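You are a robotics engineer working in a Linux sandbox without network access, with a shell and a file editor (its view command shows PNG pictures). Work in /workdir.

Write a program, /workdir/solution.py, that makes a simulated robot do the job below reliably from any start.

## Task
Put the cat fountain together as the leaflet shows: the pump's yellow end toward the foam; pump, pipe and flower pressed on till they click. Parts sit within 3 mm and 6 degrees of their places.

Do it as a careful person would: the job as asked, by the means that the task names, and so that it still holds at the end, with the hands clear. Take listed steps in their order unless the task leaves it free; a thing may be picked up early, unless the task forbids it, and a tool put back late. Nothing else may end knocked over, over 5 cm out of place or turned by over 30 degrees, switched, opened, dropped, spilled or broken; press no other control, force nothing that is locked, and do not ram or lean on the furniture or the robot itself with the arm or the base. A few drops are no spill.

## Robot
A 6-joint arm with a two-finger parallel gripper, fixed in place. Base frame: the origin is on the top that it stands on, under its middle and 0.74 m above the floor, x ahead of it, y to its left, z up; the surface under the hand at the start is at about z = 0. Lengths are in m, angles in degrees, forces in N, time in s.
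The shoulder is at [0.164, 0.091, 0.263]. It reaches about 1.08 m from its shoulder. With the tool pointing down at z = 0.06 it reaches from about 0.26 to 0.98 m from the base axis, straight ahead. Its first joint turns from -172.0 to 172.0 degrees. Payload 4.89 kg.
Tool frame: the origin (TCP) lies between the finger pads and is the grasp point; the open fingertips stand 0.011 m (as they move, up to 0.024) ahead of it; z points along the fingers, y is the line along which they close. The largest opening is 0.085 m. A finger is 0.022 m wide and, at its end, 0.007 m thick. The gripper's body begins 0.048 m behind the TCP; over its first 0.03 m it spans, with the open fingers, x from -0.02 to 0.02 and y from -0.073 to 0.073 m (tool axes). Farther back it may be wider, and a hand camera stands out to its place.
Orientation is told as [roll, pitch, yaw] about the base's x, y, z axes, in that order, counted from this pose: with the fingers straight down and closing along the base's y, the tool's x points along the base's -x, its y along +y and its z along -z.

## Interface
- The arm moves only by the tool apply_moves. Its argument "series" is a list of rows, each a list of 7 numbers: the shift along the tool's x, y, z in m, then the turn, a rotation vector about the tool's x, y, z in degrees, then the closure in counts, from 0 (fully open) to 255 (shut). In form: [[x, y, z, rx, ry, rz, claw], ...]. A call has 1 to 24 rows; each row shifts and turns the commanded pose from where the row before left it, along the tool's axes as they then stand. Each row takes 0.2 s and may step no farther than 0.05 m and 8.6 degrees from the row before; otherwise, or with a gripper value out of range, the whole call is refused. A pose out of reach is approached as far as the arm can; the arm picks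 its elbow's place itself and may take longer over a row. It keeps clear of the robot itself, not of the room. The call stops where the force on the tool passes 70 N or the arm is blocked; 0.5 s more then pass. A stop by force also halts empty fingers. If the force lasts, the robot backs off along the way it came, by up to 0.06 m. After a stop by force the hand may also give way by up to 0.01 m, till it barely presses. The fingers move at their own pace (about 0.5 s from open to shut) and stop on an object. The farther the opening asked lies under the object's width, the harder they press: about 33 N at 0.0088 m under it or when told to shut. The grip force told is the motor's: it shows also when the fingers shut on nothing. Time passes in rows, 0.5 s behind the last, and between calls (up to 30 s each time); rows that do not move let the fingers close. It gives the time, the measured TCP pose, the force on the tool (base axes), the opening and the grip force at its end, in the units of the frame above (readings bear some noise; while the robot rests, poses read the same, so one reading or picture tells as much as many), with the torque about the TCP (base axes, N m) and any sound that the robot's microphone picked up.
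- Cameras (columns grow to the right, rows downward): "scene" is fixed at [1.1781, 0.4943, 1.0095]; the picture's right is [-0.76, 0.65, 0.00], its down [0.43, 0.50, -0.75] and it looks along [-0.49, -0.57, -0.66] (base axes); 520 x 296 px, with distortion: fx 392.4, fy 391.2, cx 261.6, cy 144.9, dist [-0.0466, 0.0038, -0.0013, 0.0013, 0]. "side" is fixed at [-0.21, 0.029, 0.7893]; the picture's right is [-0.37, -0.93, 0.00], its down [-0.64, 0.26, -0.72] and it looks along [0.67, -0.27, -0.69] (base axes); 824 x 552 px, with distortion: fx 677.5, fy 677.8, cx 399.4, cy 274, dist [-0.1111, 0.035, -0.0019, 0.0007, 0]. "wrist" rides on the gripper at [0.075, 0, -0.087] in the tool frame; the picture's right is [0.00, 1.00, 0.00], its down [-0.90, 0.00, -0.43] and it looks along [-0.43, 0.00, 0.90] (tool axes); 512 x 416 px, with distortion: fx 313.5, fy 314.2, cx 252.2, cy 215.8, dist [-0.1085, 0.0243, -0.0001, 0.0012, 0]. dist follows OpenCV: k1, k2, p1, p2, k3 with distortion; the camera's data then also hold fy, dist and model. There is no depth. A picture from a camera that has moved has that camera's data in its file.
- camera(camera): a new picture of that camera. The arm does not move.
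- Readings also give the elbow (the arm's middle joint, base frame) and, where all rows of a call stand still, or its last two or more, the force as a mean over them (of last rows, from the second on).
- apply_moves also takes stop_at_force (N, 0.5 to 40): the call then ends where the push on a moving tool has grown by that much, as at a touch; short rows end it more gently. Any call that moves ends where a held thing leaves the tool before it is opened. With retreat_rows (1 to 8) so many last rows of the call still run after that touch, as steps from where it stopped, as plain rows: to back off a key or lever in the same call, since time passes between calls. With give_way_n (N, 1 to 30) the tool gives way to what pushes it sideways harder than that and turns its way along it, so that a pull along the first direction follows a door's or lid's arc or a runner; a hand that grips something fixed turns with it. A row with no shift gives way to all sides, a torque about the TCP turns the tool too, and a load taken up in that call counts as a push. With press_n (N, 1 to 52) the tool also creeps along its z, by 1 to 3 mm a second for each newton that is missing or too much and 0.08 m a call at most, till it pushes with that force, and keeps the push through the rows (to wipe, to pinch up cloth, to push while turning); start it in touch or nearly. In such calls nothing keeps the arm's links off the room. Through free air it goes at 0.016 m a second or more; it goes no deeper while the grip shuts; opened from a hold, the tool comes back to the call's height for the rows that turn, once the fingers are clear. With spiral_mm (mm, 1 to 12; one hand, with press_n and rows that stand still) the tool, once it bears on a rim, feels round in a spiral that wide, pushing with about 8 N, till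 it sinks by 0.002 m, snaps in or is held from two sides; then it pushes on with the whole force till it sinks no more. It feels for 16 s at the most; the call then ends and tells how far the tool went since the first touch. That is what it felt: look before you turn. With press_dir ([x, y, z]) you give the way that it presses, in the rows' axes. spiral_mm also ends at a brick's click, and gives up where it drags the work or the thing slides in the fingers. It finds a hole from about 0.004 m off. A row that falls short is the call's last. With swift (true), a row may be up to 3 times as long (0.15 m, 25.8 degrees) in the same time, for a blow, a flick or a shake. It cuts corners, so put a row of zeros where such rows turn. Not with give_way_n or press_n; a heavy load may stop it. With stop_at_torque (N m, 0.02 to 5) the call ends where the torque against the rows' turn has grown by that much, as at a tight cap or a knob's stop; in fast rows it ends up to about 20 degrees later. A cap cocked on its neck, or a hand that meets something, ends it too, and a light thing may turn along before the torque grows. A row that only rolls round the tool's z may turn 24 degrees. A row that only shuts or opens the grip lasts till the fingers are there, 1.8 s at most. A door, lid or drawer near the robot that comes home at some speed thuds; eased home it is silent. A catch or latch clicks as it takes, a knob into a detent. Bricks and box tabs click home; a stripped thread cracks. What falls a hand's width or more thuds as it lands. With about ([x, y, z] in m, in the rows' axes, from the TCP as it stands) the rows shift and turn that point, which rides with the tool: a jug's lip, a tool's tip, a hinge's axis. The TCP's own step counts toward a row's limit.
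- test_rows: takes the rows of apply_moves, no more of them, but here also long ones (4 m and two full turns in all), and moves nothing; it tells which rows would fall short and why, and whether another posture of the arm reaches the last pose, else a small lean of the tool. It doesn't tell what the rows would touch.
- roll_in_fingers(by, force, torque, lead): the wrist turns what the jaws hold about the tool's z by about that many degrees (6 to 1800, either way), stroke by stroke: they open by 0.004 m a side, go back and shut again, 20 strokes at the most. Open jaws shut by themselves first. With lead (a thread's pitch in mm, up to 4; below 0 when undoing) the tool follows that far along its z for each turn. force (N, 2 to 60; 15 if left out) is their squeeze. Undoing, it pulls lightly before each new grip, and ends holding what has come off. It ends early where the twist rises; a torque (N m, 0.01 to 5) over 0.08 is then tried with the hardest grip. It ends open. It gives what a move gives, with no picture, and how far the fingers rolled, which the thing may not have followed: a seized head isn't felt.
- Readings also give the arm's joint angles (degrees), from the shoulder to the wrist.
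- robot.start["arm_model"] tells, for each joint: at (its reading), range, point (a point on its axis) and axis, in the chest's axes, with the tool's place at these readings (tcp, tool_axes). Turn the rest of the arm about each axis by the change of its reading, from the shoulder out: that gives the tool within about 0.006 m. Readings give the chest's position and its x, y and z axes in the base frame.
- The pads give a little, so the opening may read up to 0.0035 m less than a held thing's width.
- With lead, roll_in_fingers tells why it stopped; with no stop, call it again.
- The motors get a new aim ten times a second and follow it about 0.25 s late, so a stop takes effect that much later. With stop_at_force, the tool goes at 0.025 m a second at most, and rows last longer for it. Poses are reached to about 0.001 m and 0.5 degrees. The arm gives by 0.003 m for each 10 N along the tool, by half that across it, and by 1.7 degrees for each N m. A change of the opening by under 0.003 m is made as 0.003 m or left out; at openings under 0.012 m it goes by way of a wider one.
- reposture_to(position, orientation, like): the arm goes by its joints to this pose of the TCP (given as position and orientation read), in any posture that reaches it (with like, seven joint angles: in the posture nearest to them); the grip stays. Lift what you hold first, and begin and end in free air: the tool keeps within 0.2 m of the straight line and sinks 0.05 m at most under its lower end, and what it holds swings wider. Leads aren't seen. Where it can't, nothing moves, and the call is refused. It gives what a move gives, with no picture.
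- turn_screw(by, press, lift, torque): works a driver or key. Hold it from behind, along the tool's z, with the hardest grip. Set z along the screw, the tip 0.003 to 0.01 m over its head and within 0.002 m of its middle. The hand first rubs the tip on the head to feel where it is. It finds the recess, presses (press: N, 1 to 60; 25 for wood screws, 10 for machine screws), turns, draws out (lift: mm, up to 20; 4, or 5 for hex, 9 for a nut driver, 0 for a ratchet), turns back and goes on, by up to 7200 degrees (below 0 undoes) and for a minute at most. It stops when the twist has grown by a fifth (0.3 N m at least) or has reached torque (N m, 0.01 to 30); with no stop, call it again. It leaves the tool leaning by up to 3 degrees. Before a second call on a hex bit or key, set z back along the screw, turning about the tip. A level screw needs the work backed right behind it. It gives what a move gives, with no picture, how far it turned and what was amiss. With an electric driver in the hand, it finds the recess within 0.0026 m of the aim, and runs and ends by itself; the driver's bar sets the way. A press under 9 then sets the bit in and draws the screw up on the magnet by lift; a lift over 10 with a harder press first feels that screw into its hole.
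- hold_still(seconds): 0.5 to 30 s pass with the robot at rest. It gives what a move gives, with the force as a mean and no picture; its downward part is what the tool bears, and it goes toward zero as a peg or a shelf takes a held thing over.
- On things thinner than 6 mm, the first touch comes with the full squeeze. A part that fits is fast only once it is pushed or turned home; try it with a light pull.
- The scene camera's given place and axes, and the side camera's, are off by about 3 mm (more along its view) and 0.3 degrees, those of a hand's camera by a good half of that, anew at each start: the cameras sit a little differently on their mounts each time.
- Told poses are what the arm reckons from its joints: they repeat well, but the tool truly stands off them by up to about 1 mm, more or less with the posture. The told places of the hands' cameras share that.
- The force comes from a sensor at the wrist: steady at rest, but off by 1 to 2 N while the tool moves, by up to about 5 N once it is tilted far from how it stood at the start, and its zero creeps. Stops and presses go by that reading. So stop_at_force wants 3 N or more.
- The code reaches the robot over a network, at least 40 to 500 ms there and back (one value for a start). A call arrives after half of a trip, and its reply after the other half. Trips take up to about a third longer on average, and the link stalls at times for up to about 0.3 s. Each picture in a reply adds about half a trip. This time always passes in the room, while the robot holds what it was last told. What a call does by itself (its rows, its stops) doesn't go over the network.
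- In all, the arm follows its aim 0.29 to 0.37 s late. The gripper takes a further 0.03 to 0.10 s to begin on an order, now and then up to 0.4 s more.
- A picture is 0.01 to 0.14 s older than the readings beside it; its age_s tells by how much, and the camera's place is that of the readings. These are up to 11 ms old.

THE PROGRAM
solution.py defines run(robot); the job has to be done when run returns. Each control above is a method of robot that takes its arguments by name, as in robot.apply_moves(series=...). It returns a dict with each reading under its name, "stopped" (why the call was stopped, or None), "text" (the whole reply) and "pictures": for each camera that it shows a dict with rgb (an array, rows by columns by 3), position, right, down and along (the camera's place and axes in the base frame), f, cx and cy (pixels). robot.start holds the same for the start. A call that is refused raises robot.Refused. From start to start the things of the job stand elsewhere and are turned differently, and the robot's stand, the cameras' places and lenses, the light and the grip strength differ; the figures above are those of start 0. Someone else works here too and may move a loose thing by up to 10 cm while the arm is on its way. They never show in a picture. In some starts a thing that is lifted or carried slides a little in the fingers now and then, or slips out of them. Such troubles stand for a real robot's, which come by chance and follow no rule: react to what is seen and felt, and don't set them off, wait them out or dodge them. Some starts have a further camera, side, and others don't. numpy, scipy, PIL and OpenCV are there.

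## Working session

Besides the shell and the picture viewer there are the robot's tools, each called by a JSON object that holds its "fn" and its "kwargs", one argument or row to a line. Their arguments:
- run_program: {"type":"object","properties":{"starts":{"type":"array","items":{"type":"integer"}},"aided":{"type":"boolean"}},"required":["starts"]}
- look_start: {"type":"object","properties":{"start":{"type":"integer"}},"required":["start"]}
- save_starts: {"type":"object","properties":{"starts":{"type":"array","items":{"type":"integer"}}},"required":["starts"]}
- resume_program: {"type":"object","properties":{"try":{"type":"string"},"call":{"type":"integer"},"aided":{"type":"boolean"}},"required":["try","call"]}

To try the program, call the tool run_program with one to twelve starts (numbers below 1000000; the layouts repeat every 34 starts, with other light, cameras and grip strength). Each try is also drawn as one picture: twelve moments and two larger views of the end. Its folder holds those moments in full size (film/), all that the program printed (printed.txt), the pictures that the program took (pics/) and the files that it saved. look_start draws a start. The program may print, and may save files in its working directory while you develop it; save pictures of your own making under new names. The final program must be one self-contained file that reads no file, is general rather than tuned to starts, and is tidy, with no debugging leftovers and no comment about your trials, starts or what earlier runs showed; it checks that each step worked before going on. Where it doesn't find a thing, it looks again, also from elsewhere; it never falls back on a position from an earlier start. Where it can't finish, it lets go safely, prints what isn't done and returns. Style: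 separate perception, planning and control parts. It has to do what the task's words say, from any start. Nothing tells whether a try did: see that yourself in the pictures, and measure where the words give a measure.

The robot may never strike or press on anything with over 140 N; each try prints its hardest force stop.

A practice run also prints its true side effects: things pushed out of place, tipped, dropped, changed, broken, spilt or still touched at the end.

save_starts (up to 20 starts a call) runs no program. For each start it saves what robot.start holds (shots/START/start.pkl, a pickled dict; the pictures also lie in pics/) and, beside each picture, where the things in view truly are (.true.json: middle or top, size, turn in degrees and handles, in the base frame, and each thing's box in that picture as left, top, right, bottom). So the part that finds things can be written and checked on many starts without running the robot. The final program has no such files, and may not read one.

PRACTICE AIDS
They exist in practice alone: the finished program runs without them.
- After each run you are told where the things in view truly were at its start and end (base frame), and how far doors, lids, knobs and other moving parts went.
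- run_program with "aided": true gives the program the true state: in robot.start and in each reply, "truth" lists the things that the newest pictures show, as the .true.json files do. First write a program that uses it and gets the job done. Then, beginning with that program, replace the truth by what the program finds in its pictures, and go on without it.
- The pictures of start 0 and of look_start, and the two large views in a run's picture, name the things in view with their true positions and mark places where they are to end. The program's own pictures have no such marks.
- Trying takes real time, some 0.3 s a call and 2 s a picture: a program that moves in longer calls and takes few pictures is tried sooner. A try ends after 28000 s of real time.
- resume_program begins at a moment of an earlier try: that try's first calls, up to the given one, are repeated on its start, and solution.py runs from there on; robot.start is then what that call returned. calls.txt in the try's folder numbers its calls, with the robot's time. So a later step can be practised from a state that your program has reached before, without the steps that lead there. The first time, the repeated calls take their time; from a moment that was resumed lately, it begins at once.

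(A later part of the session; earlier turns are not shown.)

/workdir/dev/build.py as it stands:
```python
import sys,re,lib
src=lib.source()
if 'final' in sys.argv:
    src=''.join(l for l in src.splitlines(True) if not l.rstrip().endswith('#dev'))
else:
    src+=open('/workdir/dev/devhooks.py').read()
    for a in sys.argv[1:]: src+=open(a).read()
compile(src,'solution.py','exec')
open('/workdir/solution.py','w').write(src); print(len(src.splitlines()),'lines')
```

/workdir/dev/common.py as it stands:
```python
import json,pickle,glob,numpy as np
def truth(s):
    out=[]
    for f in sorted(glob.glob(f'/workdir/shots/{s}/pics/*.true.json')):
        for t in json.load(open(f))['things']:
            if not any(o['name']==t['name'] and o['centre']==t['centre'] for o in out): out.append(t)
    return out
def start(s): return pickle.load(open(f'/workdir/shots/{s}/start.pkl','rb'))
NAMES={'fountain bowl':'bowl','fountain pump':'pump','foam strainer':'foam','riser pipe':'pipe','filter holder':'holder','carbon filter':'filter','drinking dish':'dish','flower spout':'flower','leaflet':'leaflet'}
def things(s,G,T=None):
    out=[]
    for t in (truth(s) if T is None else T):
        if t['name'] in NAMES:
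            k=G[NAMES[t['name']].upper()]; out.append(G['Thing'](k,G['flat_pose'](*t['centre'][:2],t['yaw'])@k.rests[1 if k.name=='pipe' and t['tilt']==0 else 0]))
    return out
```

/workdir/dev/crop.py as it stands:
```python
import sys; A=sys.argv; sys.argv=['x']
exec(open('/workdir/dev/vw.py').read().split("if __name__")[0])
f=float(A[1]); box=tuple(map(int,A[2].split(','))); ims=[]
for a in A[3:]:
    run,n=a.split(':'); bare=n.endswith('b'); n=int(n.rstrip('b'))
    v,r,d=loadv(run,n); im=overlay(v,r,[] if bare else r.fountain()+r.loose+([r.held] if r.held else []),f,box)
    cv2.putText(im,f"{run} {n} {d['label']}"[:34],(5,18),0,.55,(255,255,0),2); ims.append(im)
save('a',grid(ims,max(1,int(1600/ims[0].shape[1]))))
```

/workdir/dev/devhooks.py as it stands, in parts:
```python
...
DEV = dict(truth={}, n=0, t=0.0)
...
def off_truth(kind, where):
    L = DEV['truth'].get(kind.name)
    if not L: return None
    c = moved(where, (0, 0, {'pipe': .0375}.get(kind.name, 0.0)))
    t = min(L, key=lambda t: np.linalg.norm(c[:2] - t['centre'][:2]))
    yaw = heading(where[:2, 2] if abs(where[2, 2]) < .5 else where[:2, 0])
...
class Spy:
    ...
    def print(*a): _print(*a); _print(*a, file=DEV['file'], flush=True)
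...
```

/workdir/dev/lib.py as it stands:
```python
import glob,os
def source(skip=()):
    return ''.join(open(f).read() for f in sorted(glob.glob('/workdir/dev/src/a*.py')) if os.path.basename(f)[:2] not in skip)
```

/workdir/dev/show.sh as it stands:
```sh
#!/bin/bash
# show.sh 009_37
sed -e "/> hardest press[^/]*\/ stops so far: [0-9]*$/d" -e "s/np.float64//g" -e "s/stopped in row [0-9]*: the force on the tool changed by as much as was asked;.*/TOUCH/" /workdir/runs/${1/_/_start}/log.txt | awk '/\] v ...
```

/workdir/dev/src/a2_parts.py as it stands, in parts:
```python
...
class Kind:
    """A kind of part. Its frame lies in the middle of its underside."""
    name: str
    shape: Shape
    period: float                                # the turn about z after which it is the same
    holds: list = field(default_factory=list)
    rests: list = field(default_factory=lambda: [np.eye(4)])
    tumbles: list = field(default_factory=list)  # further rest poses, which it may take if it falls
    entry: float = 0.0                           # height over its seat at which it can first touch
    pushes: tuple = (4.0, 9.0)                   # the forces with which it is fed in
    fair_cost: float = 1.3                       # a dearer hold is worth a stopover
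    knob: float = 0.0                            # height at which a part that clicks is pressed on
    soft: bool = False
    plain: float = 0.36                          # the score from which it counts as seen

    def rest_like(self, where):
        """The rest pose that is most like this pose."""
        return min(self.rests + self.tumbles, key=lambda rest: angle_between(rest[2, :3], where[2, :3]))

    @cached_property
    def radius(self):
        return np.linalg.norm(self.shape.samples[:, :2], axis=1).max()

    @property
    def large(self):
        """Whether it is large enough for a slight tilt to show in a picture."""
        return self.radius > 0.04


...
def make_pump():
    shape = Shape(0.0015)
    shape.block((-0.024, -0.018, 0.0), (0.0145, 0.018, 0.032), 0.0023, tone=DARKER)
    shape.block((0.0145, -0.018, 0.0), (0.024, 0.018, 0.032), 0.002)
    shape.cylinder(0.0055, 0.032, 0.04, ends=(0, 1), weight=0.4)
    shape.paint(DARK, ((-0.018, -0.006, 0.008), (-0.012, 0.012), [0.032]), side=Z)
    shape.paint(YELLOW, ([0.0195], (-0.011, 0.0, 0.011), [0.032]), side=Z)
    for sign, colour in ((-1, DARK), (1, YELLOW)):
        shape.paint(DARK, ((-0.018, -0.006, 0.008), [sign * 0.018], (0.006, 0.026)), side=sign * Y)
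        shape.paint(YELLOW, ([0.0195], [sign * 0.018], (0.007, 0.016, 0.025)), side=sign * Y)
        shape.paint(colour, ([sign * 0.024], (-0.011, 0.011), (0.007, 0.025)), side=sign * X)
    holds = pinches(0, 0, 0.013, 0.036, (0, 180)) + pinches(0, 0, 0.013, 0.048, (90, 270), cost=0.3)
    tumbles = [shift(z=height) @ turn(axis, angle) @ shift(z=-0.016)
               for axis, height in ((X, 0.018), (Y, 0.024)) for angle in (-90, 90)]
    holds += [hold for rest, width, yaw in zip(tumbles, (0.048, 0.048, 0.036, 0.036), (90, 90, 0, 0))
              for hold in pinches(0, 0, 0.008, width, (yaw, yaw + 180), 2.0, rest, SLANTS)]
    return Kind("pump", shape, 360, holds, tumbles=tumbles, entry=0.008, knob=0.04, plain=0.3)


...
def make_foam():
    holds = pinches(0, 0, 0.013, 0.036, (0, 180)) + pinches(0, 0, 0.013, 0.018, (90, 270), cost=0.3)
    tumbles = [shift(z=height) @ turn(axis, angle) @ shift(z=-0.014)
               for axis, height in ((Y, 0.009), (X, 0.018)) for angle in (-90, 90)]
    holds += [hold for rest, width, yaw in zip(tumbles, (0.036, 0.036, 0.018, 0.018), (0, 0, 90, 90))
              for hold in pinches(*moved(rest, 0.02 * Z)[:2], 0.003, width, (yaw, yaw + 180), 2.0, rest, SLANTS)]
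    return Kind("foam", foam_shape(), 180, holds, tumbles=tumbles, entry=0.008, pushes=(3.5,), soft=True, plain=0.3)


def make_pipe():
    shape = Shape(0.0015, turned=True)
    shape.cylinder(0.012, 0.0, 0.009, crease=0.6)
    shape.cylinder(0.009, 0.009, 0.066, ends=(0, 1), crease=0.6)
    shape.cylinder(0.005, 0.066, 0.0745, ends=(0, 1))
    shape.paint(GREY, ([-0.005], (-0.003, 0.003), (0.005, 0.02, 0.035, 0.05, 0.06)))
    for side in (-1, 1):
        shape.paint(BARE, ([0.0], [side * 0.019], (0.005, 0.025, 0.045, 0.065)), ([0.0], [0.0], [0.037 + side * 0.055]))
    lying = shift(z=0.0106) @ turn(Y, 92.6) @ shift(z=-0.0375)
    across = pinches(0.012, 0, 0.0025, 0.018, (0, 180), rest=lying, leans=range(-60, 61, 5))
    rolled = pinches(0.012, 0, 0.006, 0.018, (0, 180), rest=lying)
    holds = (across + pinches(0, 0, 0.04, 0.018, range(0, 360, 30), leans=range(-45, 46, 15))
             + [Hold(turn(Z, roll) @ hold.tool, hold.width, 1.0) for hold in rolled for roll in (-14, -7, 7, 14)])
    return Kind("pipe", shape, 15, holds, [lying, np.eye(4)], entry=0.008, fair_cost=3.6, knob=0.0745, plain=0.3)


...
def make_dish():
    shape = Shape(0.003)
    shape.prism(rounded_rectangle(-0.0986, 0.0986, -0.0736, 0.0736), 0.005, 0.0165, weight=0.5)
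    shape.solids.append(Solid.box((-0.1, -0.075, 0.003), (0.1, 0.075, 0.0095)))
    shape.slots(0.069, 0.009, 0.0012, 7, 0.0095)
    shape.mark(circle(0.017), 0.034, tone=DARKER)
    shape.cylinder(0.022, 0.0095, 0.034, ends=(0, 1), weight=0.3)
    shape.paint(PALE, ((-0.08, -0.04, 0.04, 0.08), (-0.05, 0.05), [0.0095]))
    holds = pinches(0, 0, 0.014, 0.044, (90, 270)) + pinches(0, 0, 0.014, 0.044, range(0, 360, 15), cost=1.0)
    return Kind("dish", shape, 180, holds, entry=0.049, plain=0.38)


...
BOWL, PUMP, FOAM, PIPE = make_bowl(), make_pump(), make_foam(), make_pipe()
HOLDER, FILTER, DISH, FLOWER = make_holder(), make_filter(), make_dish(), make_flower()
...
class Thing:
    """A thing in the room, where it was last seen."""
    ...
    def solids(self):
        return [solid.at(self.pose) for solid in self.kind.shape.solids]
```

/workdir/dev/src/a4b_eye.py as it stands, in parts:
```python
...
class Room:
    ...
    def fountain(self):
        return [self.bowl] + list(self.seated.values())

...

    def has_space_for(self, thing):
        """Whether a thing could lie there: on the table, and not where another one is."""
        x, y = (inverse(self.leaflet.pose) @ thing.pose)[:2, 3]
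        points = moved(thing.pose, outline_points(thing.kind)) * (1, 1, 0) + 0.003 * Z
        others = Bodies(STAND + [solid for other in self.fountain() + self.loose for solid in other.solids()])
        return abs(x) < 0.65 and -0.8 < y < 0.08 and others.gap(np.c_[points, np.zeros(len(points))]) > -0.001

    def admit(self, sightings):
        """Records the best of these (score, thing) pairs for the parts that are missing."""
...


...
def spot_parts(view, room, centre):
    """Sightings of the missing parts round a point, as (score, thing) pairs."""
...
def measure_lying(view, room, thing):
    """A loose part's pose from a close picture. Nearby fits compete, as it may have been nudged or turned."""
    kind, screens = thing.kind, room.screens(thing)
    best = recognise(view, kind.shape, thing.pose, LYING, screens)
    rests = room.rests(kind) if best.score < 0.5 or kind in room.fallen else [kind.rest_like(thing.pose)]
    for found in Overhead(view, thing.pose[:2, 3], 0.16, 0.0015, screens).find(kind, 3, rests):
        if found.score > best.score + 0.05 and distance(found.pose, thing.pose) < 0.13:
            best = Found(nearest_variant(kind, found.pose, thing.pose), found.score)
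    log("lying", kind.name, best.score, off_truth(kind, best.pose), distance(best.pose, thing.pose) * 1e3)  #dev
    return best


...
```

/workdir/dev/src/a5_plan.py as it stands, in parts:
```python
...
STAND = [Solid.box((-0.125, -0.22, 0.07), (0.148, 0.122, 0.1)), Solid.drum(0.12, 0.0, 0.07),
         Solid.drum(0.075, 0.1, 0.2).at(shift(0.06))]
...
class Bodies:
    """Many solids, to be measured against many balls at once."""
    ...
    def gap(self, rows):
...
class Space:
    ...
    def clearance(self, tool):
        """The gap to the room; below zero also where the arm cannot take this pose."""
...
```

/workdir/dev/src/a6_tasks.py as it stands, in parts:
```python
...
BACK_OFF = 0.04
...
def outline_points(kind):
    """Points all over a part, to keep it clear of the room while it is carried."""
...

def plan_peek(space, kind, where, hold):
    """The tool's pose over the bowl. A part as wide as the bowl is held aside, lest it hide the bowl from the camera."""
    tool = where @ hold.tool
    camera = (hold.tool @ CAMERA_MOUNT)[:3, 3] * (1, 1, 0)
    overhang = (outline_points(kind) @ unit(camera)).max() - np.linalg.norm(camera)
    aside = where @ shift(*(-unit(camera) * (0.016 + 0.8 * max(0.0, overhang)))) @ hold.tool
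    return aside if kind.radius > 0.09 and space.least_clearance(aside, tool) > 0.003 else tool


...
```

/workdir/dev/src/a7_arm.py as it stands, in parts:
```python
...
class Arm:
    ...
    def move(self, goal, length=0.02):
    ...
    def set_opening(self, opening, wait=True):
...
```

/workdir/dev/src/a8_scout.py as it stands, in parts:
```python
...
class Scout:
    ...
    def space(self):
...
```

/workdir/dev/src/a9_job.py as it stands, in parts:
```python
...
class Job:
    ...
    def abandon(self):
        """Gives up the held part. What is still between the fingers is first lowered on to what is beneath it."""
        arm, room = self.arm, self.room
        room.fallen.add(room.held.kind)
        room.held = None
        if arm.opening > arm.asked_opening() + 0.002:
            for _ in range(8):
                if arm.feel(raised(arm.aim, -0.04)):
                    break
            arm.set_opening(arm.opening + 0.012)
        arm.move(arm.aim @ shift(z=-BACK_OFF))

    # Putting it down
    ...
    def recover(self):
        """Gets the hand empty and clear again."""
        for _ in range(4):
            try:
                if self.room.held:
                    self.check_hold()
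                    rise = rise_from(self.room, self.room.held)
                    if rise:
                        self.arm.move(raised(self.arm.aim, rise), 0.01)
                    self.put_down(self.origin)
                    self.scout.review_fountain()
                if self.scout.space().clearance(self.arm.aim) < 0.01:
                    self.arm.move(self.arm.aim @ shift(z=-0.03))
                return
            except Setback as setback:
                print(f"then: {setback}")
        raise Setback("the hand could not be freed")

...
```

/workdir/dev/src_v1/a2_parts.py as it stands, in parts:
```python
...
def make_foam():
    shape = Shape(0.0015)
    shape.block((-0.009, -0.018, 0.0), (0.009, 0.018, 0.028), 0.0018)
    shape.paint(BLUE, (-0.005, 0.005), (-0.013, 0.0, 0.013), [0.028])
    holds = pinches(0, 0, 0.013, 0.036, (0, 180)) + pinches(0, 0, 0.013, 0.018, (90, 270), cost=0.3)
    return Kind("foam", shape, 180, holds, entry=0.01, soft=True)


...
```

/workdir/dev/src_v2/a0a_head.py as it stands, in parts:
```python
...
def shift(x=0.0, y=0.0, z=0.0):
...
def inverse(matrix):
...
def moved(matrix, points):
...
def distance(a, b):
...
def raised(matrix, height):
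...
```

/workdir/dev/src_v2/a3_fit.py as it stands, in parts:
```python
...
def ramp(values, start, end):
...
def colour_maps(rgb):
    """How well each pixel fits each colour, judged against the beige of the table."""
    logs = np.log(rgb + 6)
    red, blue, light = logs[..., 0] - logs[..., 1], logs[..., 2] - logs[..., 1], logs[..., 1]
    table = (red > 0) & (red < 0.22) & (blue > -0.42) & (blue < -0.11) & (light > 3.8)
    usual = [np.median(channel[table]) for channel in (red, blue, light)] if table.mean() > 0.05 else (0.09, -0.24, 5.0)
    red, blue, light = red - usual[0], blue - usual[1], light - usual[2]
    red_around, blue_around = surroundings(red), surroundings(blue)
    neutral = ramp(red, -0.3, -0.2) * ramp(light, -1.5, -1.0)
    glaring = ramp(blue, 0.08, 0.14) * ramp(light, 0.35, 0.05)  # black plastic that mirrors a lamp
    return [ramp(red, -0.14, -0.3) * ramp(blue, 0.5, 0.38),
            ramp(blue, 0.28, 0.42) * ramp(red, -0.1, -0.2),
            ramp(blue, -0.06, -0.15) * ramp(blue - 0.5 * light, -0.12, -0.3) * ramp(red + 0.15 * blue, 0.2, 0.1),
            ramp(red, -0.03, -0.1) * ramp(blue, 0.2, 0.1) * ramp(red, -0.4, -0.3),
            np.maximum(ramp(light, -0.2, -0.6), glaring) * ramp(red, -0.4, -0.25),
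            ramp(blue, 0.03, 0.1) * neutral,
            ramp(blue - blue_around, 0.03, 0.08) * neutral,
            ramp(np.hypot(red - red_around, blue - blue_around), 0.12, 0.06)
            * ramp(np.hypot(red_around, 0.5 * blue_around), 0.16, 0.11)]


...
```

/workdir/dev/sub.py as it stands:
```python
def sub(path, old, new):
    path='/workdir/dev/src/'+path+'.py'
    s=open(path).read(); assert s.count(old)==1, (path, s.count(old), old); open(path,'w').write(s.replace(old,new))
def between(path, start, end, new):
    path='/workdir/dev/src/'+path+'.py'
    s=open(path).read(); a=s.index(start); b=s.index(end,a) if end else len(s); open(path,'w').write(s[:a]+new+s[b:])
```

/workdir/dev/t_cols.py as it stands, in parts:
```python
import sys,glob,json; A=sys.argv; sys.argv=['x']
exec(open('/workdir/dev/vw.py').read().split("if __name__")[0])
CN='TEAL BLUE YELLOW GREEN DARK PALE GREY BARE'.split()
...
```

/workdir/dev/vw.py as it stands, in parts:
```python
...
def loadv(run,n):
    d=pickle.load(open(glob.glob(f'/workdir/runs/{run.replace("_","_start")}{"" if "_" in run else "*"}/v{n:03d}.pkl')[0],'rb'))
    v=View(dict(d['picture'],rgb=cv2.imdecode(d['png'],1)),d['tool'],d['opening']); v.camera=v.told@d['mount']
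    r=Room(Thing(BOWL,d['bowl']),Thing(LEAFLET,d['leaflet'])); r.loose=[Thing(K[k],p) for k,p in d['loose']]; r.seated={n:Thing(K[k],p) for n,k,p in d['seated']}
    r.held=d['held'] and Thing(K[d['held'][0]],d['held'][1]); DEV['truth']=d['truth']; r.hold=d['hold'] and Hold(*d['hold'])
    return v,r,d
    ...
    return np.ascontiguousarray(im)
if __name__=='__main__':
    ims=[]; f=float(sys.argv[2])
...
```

```bash
cd /workdir/dev && python3 t_cols.py pipe 015_48 011_43 015_46 | cut -c1-250; ./show.sh 015_48 | grep -E "spot|missing|PLAN|lying pipe" | cut -c1-200 | head -40; python3 crop.py 1 0,0,512,416 015_48:5b 015_48:10b 011_43:5b 015_47:4b 015_46:5b 015_42:7b
```

```text
== 015_48
5 look_at d0.43 edge 0.31 tab [ 0.06 -0.16  5.04] 0.29  | GREY 0.90 r-0.09 b0.19 l0.42 rgb[223 229 238] | BARE 1.00 r-0.05 b0.10 l0.19 rgb[191 187 176] | BARE 1.00 r-0.05 b0.12 l0.41 rgb[229 228 219]
10 look_at d0.49 edge 0.32 tab [ 0.09 -0.2   5.12] 0.25  | GREY 0.87 r-0.12 b0.24 l0.25 rgb[202 207 215] | BARE 0.87 r-0.09 b0.14 l-0.15 rgb[143 143 132] | BARE 0.81 r-0.09 b0.17 l0.25 rgb[211 208 199]
15 look_at d0.33 edge 0.43 tab [ 0.05 -0.15  4.94] 0.34  | GREY 1.00 r-0.08 b0.19 l0.50 rgb[217 224 234] | BARE 1.00 r-0.02 b0.06 l0.31 rgb[191 184 169] | BARE 0.98 r-0.04 b0.09 l0.49 rgb[221 220 207]
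28 confirm d0.24 edge 0.49 tab [ 0.04 -0.14  5.01] 0.27  | GREY 1.00 r-0.07 b0.18 l0.42 rgb[216 223 233] | BARE 1.00 r-0.02 b0.08 l0.28 rgb[199 194 180] | BARE 1.00 r-0.03 b0.10 l0.40 rgb[220 218 208]
29 confirm d0.19 edge 0.57 tab [ 0.04 -0.15  4.98] 0.29  | GREY 1.00 r-0.08 b0.21 l0.25 rgb[176 185 197] | BARE 1.00 r-0.01 b0.06 l0.29 rgb[192 188 172] | BARE 1.00 r-0.03 b0.09 l0.43 rgb[221 219 206]
32 confirm d0.18 edge 0.03 tab [ 0.04 -0.15  4.77] 0.25  | GREY 0.20 r-0.03 b0.10 l0.61 rgb[209 210 199] | BARE 0.81 r-0.03 b0.10 l0.60 rgb[212 210 201] | BARE 1.00 r-0.02 b0.08 l0.54 rgb[201 196 185]
== 011_43
5 look_at d0.46 edge 0.38 tab [ 0.09 -0.26  4.66] 0.54  | GREY 1.00 r-0.11 b0.24 l0.39 rgb[150 153 150] | BARE 1.00 r-0.01 b0.02 l0.21 rgb[136 125  97] | BARE 1.00 r-0.03 b0.05 l0.36 rgb[155 144 117]
12 look_at d0.57 edge 0.43 tab [ 0.08 -0.23  4.63] 0.67  | GREY 1.00 r-0.09 b0.20 l0.36 rgb[133 136 132] | BARE 1.00 r-0.01 b-0.00 l0.46 rgb[166 155 122] | BARE 1.00 r-0.02 b0.03 l0.60 rgb[189 179 145]
25 confirm d0.26 edge 0.56 tab [ 0.07 -0.23  5.09] 0.59  | GREY 1.00 r-0.09 b0.21 l0.12 rgb[173 177 174] | BARE 1.00 r-0.00 b0.00 l0.03 rgb[174 162 126] | BARE 1.00 r-0.01 b0.03 l0.12 rgb[189 178 144]
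26 confirm d0.19 edge 0.54 tab [ 0.07 -0.23  5.07] 0.57  | GREY 1.00 r-0.09 b0.22 l0.09 rgb[164 168 164] | BARE 1.00 r-0.00 b0.01 l0.04 rgb[170 159 125] | BARE 1.00 r-0.02 b0.04 l0.15 rgb[189 180 147]
== 015_46
5 look_at d0.44 edge 0.43 tab [ 0.05 -0.2   5.01] 0.54  | GREY 1.00 r-0.10 b0.22 l0.18 rgb[166 174 178] | BARE 1.00 r-0.01 b0.00 l0.01 rgb[151 145 119] | BARE 1.00 r-0.00 b-0.03 l-0.33 rgb[105 101  80]
18 confirm d0.21 edge 0.60 tab [ 0.05 -0.21  4.88] 0.60  | GREY 1.00 r-0.10 b0.23 l0.17 rgb[141 149 153] | BARE 1.00 r-0.01 b0.02 l0.07 rgb[140 134 109] | BARE 1.00 r-0.00 b-0.01 l-0.22 rgb[104  99  76]
19 confirm d0.14 edge 0.59 tab [ 0.05 -0.2   4.83] 0.63  | GREY 1.00 r-0.11 b0.22 l0.03 rgb[114 121 124] | BARE 1.00 r-0.00 b0.02 l0.03 rgb[128 121  98] | BARE 1.00 r0.00 b-0.04 l-0.33 rgb[88 83 64]
22 confirm d0.24 edge 0.01 tab [ 0.05 -0.19  4.98] 0.65  | GREY 0.20 r-0.01 b0.03 l-0.02 rgb[141 136 116] | BARE 1.00 r-0.01 b0.04 l0.03 rgb[148 143 119] | BARE 0.80 r-0.01 b0.02 l-0.03 rgb[141 135 110]
23 confirm d0.17 edge 0.01 tab [ 0.04 -0.18  5.07] 0.63  | GREY 0.20 r-0.00 b0.03 l0.00 rgb[159 153 131] | BARE 0.97 r-0.01 b0.04 l-0.01 rgb[160 151 124] | BARE 0.68 r-0.01 b0.04 l-0.08 rgb[147 141 120]
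[22] spot [('pump', 0.71, '-0.6,0.4,-1'), ('pipe', 0.24, '259.0,-166.6,69'), ('pipe', 0.24, '227.3,-165.6,-124'), ('pipe', 0.23, '290.4,-131.9,-33'), ('holder', 0.68, '-0.6,-1.4,0'), ('dish', 0.49, '-
[22] missing ['foam', 'pipe', 'filter', 'flower']
v5 [29] spot [('pipe', 0.27, '178.4,1.1,5'), ('pipe', 0.25, '252.5,-167.3,67'), ('pipe', 0.23, '0.2,0.6,-13'), ('holder', 0.72, '-0.1,-0.9,0'), ('dish', 0.31, '-129.5,-418.5,-6'), ('flower', 0.49, '-0
[29] missing ['foam', 'pipe', 'filter']
v6 [39] spot [('pump', 0.72, '0.1,-0.7,-0'), ('pipe', 0.25, '421.9,285.2,-25'), ('foam', 0.78, '0.7,-0.2,3'), ('dish', 0.49, '0.6,-0.2,0')]
[39] missing ['pipe', 'filter']
v7 [47] spot [('foam', 0.82, '0.1,0.2,2')]
[47] missing ['pipe', 'filter']
[59] spot [('pipe', 0.28, '290.2,-140.8,-34'), ('holder', 0.43, '-0.1,-0.0,0'), ('filter', 0.75, '0.2,0.0,0'), ('filter', 0.73, '0.6,-0.1,-0')]
[59] missing ['pipe']
[68] spot [('dish', 0.56, '-0.8,-0.1,-1'), ('filter', 0.59, '-0.6,-0.7,-0'), ('filter', 0.29, '13.7,7.9,1')]
[68] missing ['pipe']
v10 [78] spot [('pump', 0.7, '0.2,-0.1,-1'), ('holder', 0.43, '-0.2,-1.4,0'), ('holder', 0.35, '5.3,109.4,0'), ('dish', 0.36, '-118.3,-435.8,-2'), ('dish', 0.32, '-142.4,-445.3,-5'), ('flower', 0.23, 
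[78] missing ['pipe']
[88] spot [('filter', 0.7, '-1.0,-1.2,0')]
[88] missing ['pipe']
[98] spot [('filter', 0.7, '-0.6,-0.6,-0')]
[98] missing ['pipe']
v13 [111] spot [('pump', 0.24, '-608.6,172.9,83'), ('foam', 0.5, '-639.0,-5.1,-7'), ('foam', 0.47, '-684.8,3.7,-9'), ('foam', 0.46, '-698.7,6.0,-9'), ('foam', 0.41, '-766.9,18.9,-10')]
[111] missing ['pipe']
v14 [120] spot [('pump', 0.65, '-0.8,0.5,-1'), ('dish', 0.35, '-0.2,-0.5,0'), ('filter', 0.77, '0.4,-0.9,0')]
[120] missing ['pipe']
v15 [127] spot [('pipe', 0.42, '0.6,1.0,-1'), ('holder', 0.77, '0.3,-0.2,0'), ('dish', 0.33, '-131.1,-437.4,-5'), ('dish', 0.32, '-130.4,-421.0,-5'), ('flower', 0.34, '0.4,-0.1,-19')]
[127] missing []
[127] PLAN pump True 0.19 0.01 0.0
[173] PLAN foam True 0.15 0.0 0.0
[206] PLAN pipe False 0.15 10.0 10.0
v28 [218] lying pipe 0.5 -0.8,0.4,1 0.35
v29 [222] lying pipe 0.57 -0.3,0.6,0 0.15
[239] PLAN pipe True 2.84 40.0 52.6
v32 [243] lying pipe 0.51 -0.4,0.5,84 4.92
v33 [246] lying pipe 0.52 -0.1,-0.3,84 0.87
[289] PLAN filter holder True 0.11 0.05 0.0
[332] PLAN first filter True 0.3 0.01 0.0
[362] PLAN second filter True 0.81 20.0 20.0
[395] PLAN dish True 0.1 0.02 0.0
[430] PLAN flower True 0.0 0.0 0.0
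```

View /workdir/dev/a.png

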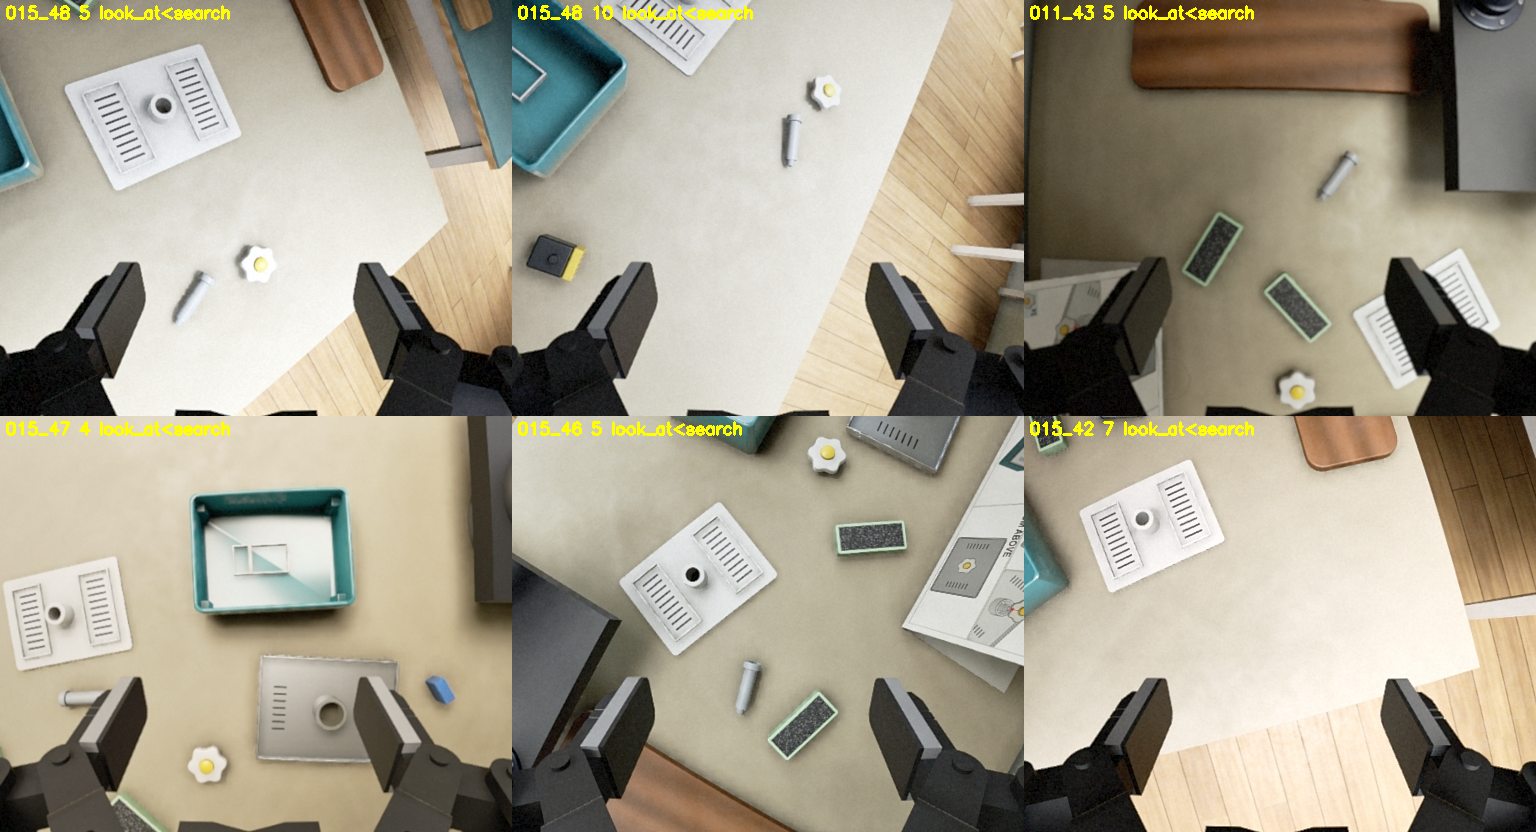

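```bash
cd /workdir/dev && python3 - <<'E'
from sub import *
sub('a3_fit','''            ramp(np.hypot(red - red_around, blue - blue_around), 0.12, 0.06)
''','''            ramp(np.hypot(red - red_around, np.maximum(blue - blue_around, 0.4 * (blue_around - blue))), 0.12, 0.06)
''')
sub('a4b_eye','''        points = moved(thing.pose, outline_points(thing.kind)) * (1, 1, 0) + 0.003 * Z
        others = Bodies(STAND + [solid for other in self.fountain() + self.loose for solid in other.solids()])
        return abs(x) < 0.65 and -0.8 < y < 0.08 and others.gap(np.c_[points, np.zeros(len(points))]) > -0.001
''','''        footprint = moved(thing.pose, outline_points(thing.kind))[:, :2]
        points = np.array([(*point, z, 0.0) for point in footprint for z in (0.002, 0.006)])
        others = Bodies(STAND + [solid for other in self.fountain() + self.loose for solid in other.solids()])
        return abs(x) < 0.65 and -0.8 < y < 0.08 and others.gap(points) > -0.0015
''')
E
cat > t_admit.py <<'E'
import sys,glob,json; A=sys.argv; sys.argv=['x']
exec(open('/workdir/dev/vw.py').read().split("if __name__")[0])
def log(*a): pass
seen=set()
for path in sorted(sum((glob.glob('/workdir/runs/'+p.replace('_','_start')+'*') for p in A[1:]),[]),reverse=True):
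    run=path.split('/')[-1].replace('_start','_'); st=run.split('_')[1]
    if st in seen or not glob.glob(path+'/v008.pkl'): continue
    seen.add(st); truth={}; views=[]
    try:
      for n in range(1,20):
        v,r,d=loadv(run,n)
        if 'search' in d['label']: views.append((v,r,d))
        elif views: break
        for k,x in d['truth'].items(): truth[k]=truth.get(k,[])+x
    except Exception as e: print(run,'skip',e); continue
    r=loadv(run,n)[1]; r.seated={}; r.held=None; S=[]; DEV['truth']=truth
    for v,_,d in views[:8]:
        r.loose=[]; c=v.camera; S+=spot_parts(v,r,c[:3,3]+c[:3,2]*(0.03-c[2,3])/c[2,2])
    def err(t):
        o=off_truth(t.kind,t.pose); o=list(map(float,o.split(','))) if o else [999,0,0]
        return 0 if np.hypot(*o[:2])<8 and abs(o[2])<25 else 1 if np.hypot(*o[:2])<45 else 2
    r.loose=[]; r.admit(S); got=list(r.loose); s=''
    for k in (PUMP,FOAM,PIPE,HOLDER,FILTER,DISH,FLOWER):
        r.loose=[t for t in got if t.kind is not k and err(t)==0]
        b=[max([sc for sc,t in S if t.kind is k and err(t)==e and r.has_space_for(t)],default=0) for e in (0,1,2)]
        s+=f' {k.name[:4]} {b[0]:.2f} {b[1]:.2f} {b[2]:.2f}|'.replace('0.','.')
    print(run,len(views),s,[t.kind.name for t in got if err(t)],flush=True)
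E
python3 build.py; (python3 t_admit.py 015 > h1.txt & python3 t_admit.py 011_41 011_43 010 009 008 007 > h2.txt; wait); cat h1.txt h2.txt
```

```text
2042 lines
015_48 12  pump .72 .00 .00| foam .81 .15 .20| pipe .23 .17 .00| hold .72 .33 .10| filt .76 .21 .07| dish .56 .17 .27| flow .49 .00 .00| []
015_47 3  pump .64 .00 .00| foam .83 .00 .07| pipe .00 .20 .05| hold .68 .34 .00| filt .81 .00 .11| dish .59 .00 .00| flow .71 .00 .00| []
015_46 2  pump .65 .00 .10| foam .80 .00 .21| pipe .41 .29 .04| hold .69 .12 .08| filt .79 .00 .00| dish .56 .00 .00| flow .80 .00 .00| []
015_45 3  pump .68 .37 .00| foam .70 .36 .00| pipe .57 .39 .00| hold .77 .15 .12| filt .82 .00 .09| dish .46 .00 .19| flow .80 .00 .00| []
015_44 3  pump .70 .00 .00| foam .79 .26 .00| pipe .51 .37 .10| hold .74 .20 .11| filt .77 .35 .05| dish .60 .00 .22| flow .73 .00 .00| []
015_42 5  pump .38 .24 .08| foam .75 .00 .05| pipe .44 .31 .07| hold .69 .11 .00| filt .77 .00 .04| dish .61 .06 .02| flow .65 .00 .00| []
015_35 6  pump .74 .25 .07| foam .79 .00 .22| pipe .44 .33 .09| hold .67 .47 .17| filt .84 .26 .00| dish .70 .00 .13| flow .80 .00 .00| []
015_34 2  pump .75 .00 .00| foam .82 .28 .00| pipe .00 .25 .00| hold .71 .10 .00| filt .81 .00 .00| dish .55 .00 .00| flow .77 .00 .00| []
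011_43 9  pump .48 .28 .12| foam .78 .10 .28| pipe .30 .27 .10| hold .63 .00 .19| filt .72 .14 .07| dish .50 .17 .16| flow .62 .00 .00| []
011_41 3  pump .76 .00 .00| foam .80 .02 .27| pipe .44 .30 .11| hold .68 .00 .15| filt .78 .00 .05| dish .39 .00 .18| flow .58 .00 .00| []
010_55 6  pump .64 .32 .00| foam .80 .26 .23| pipe .55 .42 .40| hold .72 .00 .14| filt .80 .00 .06| dish .47 .14 .14| flow .76 .00 .05| []
010_40 5  pump .60 .30 .05| foam .80 .00 .09| pipe .37 .30 .14| hold .70 .18 .17| filt .76 .00 .04| dish .62 .00 .00| flow .63 .00 .00| []
010_37 3  pump .67 .00 .00| foam .78 .15 .04| pipe .39 .00 .03| hold .64 .13 .00| filt .80 .00 .04| dish .58 .08 .00| flow .78 .00 .00| []
009_39 4  pump .61 .18 .05| foam .63 .22 .23| pipe .42 .32 .10| hold .65 .22 .27| filt .75 .21 .05| dish .53 .00 .14| flow .61 .00 .00| []
009_38 3  pump .65 .00 .00| foam .79 .00 .30| pipe .51 .40 .00| hold .65 .16 .00| filt .80 .00 .00| dish .70 .00 .00| flow .72 .00 .05| []
008_36 0  pump .00 .00 .00| foam .00 .00 .00| pipe .00 .00 .00| hold .00 .00 .00| filt .00 .00 .00| dish .00 .00 .00| flow .00 .00 .00| []
```

```bash
cd /workdir/dev && python3 - <<'E'
from sub import *
sub('a2_parts','fair_cost=3.6, knob=0.0745, plain=0.3)','fair_cost=3.6, knob=0.0745, plain=0.22)')
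sub('a2_parts','entry=0.049, plain=0.38)','entry=0.049)')
sub('a2_parts','soft=True, plain=0.3)','soft=True)')
sub('a2_parts','entry=0.008, knob=0.04, plain=0.3)','entry=0.008, knob=0.04, plain=0.27)')
sub('a2_parts','plain: float = 0.36 ','plain: float = 0.35 ')
sub('a4b_eye','''    def has_space_for(self, thing):
        """Whether a thing could lie there: on the table, and not where another one is."""
        x, y = (inverse(self.leaflet.pose) @ thing.pose)[:2, 3]
        footprint = moved(thing.pose, outline_points(thing.kind))[:, :2]
        points = np.array([(*point, z, 0.0) for point in footprint for z in (0.002, 0.006)])
        others = Bodies(STAND + [solid for other in self.fountain() + self.loose for solid in other.solids()])
        return abs(x) < 0.65 and -0.8 < y < 0.08 and others.gap(points) > -0.0015
''','''    def has_space_for(self, thing, but=None):
        """Whether a thing could lie there: on the table, and not where another one is."""
        x, y = (inverse(self.leaflet.pose) @ thing.pose)[:2, 3]
        footprint = moved(thing.pose, outline_points(thing.kind))[:, :2]
        points = np.array([(*point, z, 0.0) for point in footprint for z in (0.002, 0.006)])
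        others = [solid for other in self.fountain() + self.loose if other is not but for solid in other.solids()]
        return abs(x) < 0.65 and -0.8 < y < 0.08 and Bodies(STAND + others).gap(points) > -0.0015
''')
sub('a4b_eye','''        if found.score > best.score + 0.05 and distance(found.pose, thing.pose) < 0.13:
''','''        possible = distance(found.pose, thing.pose) < 0.13 and room.has_space_for(Thing(kind, found.pose), thing)
        if possible and found.score > best.score + 0.05:
''')
sub('a6_tasks','''def plan_peek(''','''def plan_retreat(space, tool):
    """The way out of close quarters: back along the fingers, or upward where that is barred."""
    goals = [tool @ shift(z=-BACK_OFF), raised(tool, BACK_OFF), tool]
    return max(goals, key=lambda goal: min(space.clearance(goal), 0.002))


def plan_peek(''')
sub('a9_job','''            arm.set_opening(arm.opening + 0.012)
        arm.move(arm.aim @ shift(z=-BACK_OFF))
''','''            arm.set_opening(arm.opening + 0.012)
        arm.move(plan_retreat(self.scout.space(), arm.aim))
''')
sub('a9_job','''                    self.arm.move(self.arm.aim @ shift(z=-0.03))
''','''                    self.arm.move(plan_retreat(self.scout.space(), self.arm.aim))
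''')
E
python3 build.py; cat t_plan.py; cat plain.txt 2>/dev/null | head
```

```text
2049 lines
import lib,sys; A=sys.argv; exec(lib.source()); log=lambda *a:None
from common import *
import time,pickle
L=pickle.load(open('leaflets.pkl','rb')); mode=A[1]; rng=np.random.default_rng(int(A[2]))
for s in (map(int,A[3:]) if len(A)>3 else range(34)):
    rng=np.random.default_rng([int(A[2]),s])
    T=[t for t in things(s,globals()) if t.kind is not LEAFLET]; bowl=[t for t in T if t.kind is BOWL][0]
    room=Room(bowl,Thing(LEAFLET,L[s])); room.loose=[t for t in T if t is not bowl]; out=[]; t0=time.time()
    d=start(s); T0=pose(Rotation.from_euler('xyz',d['orientation'],degrees=True).as_matrix(),d['position'])@POINTING_DOWN
    for st in STEPS:
        th=[t for t in room.loose if t.kind is st.kind][0]; o=st.kind.name+':'
        if mode=='tumble' and th.kind.tumbles:
            i=rng.integers(4); th.pose=flat_pose(*th.pose[:2,3],rng.uniform(0,360))@th.kind.tumbles[i]; o+=f't{i} '
        if mode=='move':
            room.loose.remove(th)
            for _ in range(100):
                a=rng.uniform(0,6.28); p=shift(*(rng.uniform(.04,.1)*np.array([np.cos(a),np.sin(a)]),)[0]); c=shift(*th.pose[:2,3])
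                w=p@c@turn(Z,rng.uniform(-25,25))@inverse(c)@th.pose; pts=moved(w,outline_points(th.kind))*(1,1,0)+.003*Z
                if Bodies(STAND+room.obstacles()).gap(np.c_[pts,np.zeros(len(pts))])>.012 and (inverse(room.leaflet.pose)@w)[1,3]>-.62: th.pose=w; break
            room.loose.append(th)
        if mode!='tumble' or th.kind.tumbles:
          for _ in range(4):
            tr,final=plan_transfer(room,th,st,[])
            if tr is None:
                src=Site(th.kind,th.pose,room.obstacles(th)); pts=moved(th.pose,outline_points(th.kind)); pts=np.c_[pts,np.zeros(len(pts))]
                near=sorted((round(Bodies(x.solids()).gap(pts)*1e3),x.kind.name) for x in room.loose+[bowl,room.leaflet] if x is not th)[:2]
                o+=f'NONE[takers {sum(bool(src.grip(h)) for h in th.kind.holds)} at {th.pose[:2,3].round(2)} stand {Bodies(STAND).gap(pts)*1e3:.0f} {near}]'; break
            a,b=th.pose@tr.hold.tool,tr.target@tr.hold.tool
            r0=free_space(room,tr.opening).route(T0,a@shift(z=-BACK_OFF))
            room.loose.remove(th); room.held,room.hold=th,tr.hold; sp=free_space(room,0); up=plan_lift(sp,a,None)[-1]
            r=sp.route(up,(plan_peek(sp,th.kind,raised(b,hover_height(th.kind,tr.target))) if final else lifted(b)))
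            room.held=None; room.loose.append(th)
            if tr.cost>(0.8 if th.kind is not PIPE else 3.6) or not final or r is None or r0 is None: o+=f"{tr.cost:.1f}({tilt(a):.0f}/{tilt(b):.0f})"+('' if r else 'NOROUTE')+('' if r0 else 'NOROUTE0')
            if final: break
            o+='>>'; th.pose=tr.target
        if o[-1]!=':': out.append(o)
        room.loose.remove(th); room.seated[st.name]=Thing(st.kind,bowl.pose@st.seat)
    print(s,' '.join(out),round(time.time()-t0),flush=True)
```

```bash
cd /workdir/dev && sed -i 's/raised(b,hover_height(th.kind,tr.target))) if final/raised(tr.target,hover_height(th.kind,tr.target)),tr.hold) if final/' t_plan.py && (python3 t_plan.py plain 0 $(seq 0 16) > h1.txt 2>&1 & python3 t_plan.py plain 0 $(seq 17 33) > h2.txt 2>&1; wait); cat h1.txt h2.txt
```

```text
0  10
1  7
2  6
3  8
4  8
5  8
6 pipe:0.1(0/0)>> 14
7  8
8  8
9  7
10  8
11  6
12 pipe:0.1(0/0)>> 13
13  9
14 pipe:0.1(0/0)>> filter:0.8(20/20) 14
15  7
16 pipe:0.2(0/0)>> 14
17  8
18  8
19 foam:1.0(20/20)>> pipe:2.2(17/17)>> 14
20 pipe:1.9(26/26)>> 15
21  12
22 filter:1.8(35/35)>> 9
23 pipe:0.5(0/0)>> 14
24  7
25  9
26  8
27 pipe:0.0(0/0)>> 15
28 foam:1.1(25/25)>> 11
29  12
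30 pipe:0.2(0/0)>> 13
31  8
32  7
33 pipe:0.2(5/5)>> 14
```

```bash
cd /workdir/dev && (timeout 560 python3 t_plan.py move 1 > h1.txt 2>&1 & timeout 560 python3 t_plan.py move 2 > h2.txt 2>&1; wait); grep -hE "NO|Error" h1.txt h2.txt; wc -l h1.txt h2.txt
```

```text
0 pipe:NONE[takers 0 at [ 0.05 -0.21] stand 47 [(131, 'holder'), (204, 'flower')]] 9
21 pipe:NONE[takers 0 at [ 0.1  -0.24] stand 13 [(101, 'holder'), (220, 'flower')]] 11
26 pump:NONE[takers 0 at [ 0.87 -0.55] stand 703 [(99, 'leaflet'), (114, 'dish')]] filter:NONE[takers 0 at [ 0.55 -0.25] stand 348 [(18, 'bowl'), (98, 'dish')]] 10
1 filter:NONE[takers 0 at [ 0.52 -0.97] stand 712 [(203, 'leaflet'), (228, 'filter')]] 8
7 pipe:2.6(55/38)NOROUTE flower:3.1(45/45)>> 14
11 dish:NONE[takers 0 at [ 0.99 -0.56] stand 757 [(199, 'leaflet'), (218, 'bowl')]] 16
20 pipe:NONE[takers 0 at [ 0.41 -0.96] stand 739 [(75, 'filter'), (157, 'leaflet')]] 9
26 pump:NONE[takers 0 at [ 0.8  -0.51] stand 632 [(30, 'leaflet'), (68, 'dish')]] flower:1.1(30/30) 10
29 pump:NONE[takers 0 at [ 0.63 -0.04] stand 463 [(41, 'leaflet'), (57, 'foam')]] dish:1.2(30/30) 14
30 pump:1.1(20/20) foam:NONE[takers 0 at [ 0.86 -0.62] stand 691 [(92, 'dish'), (124, 'leaflet')]] pipe:0.3(0/0)>> 14
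  34 h1.txt
  34 h2.txt
  68 total
```

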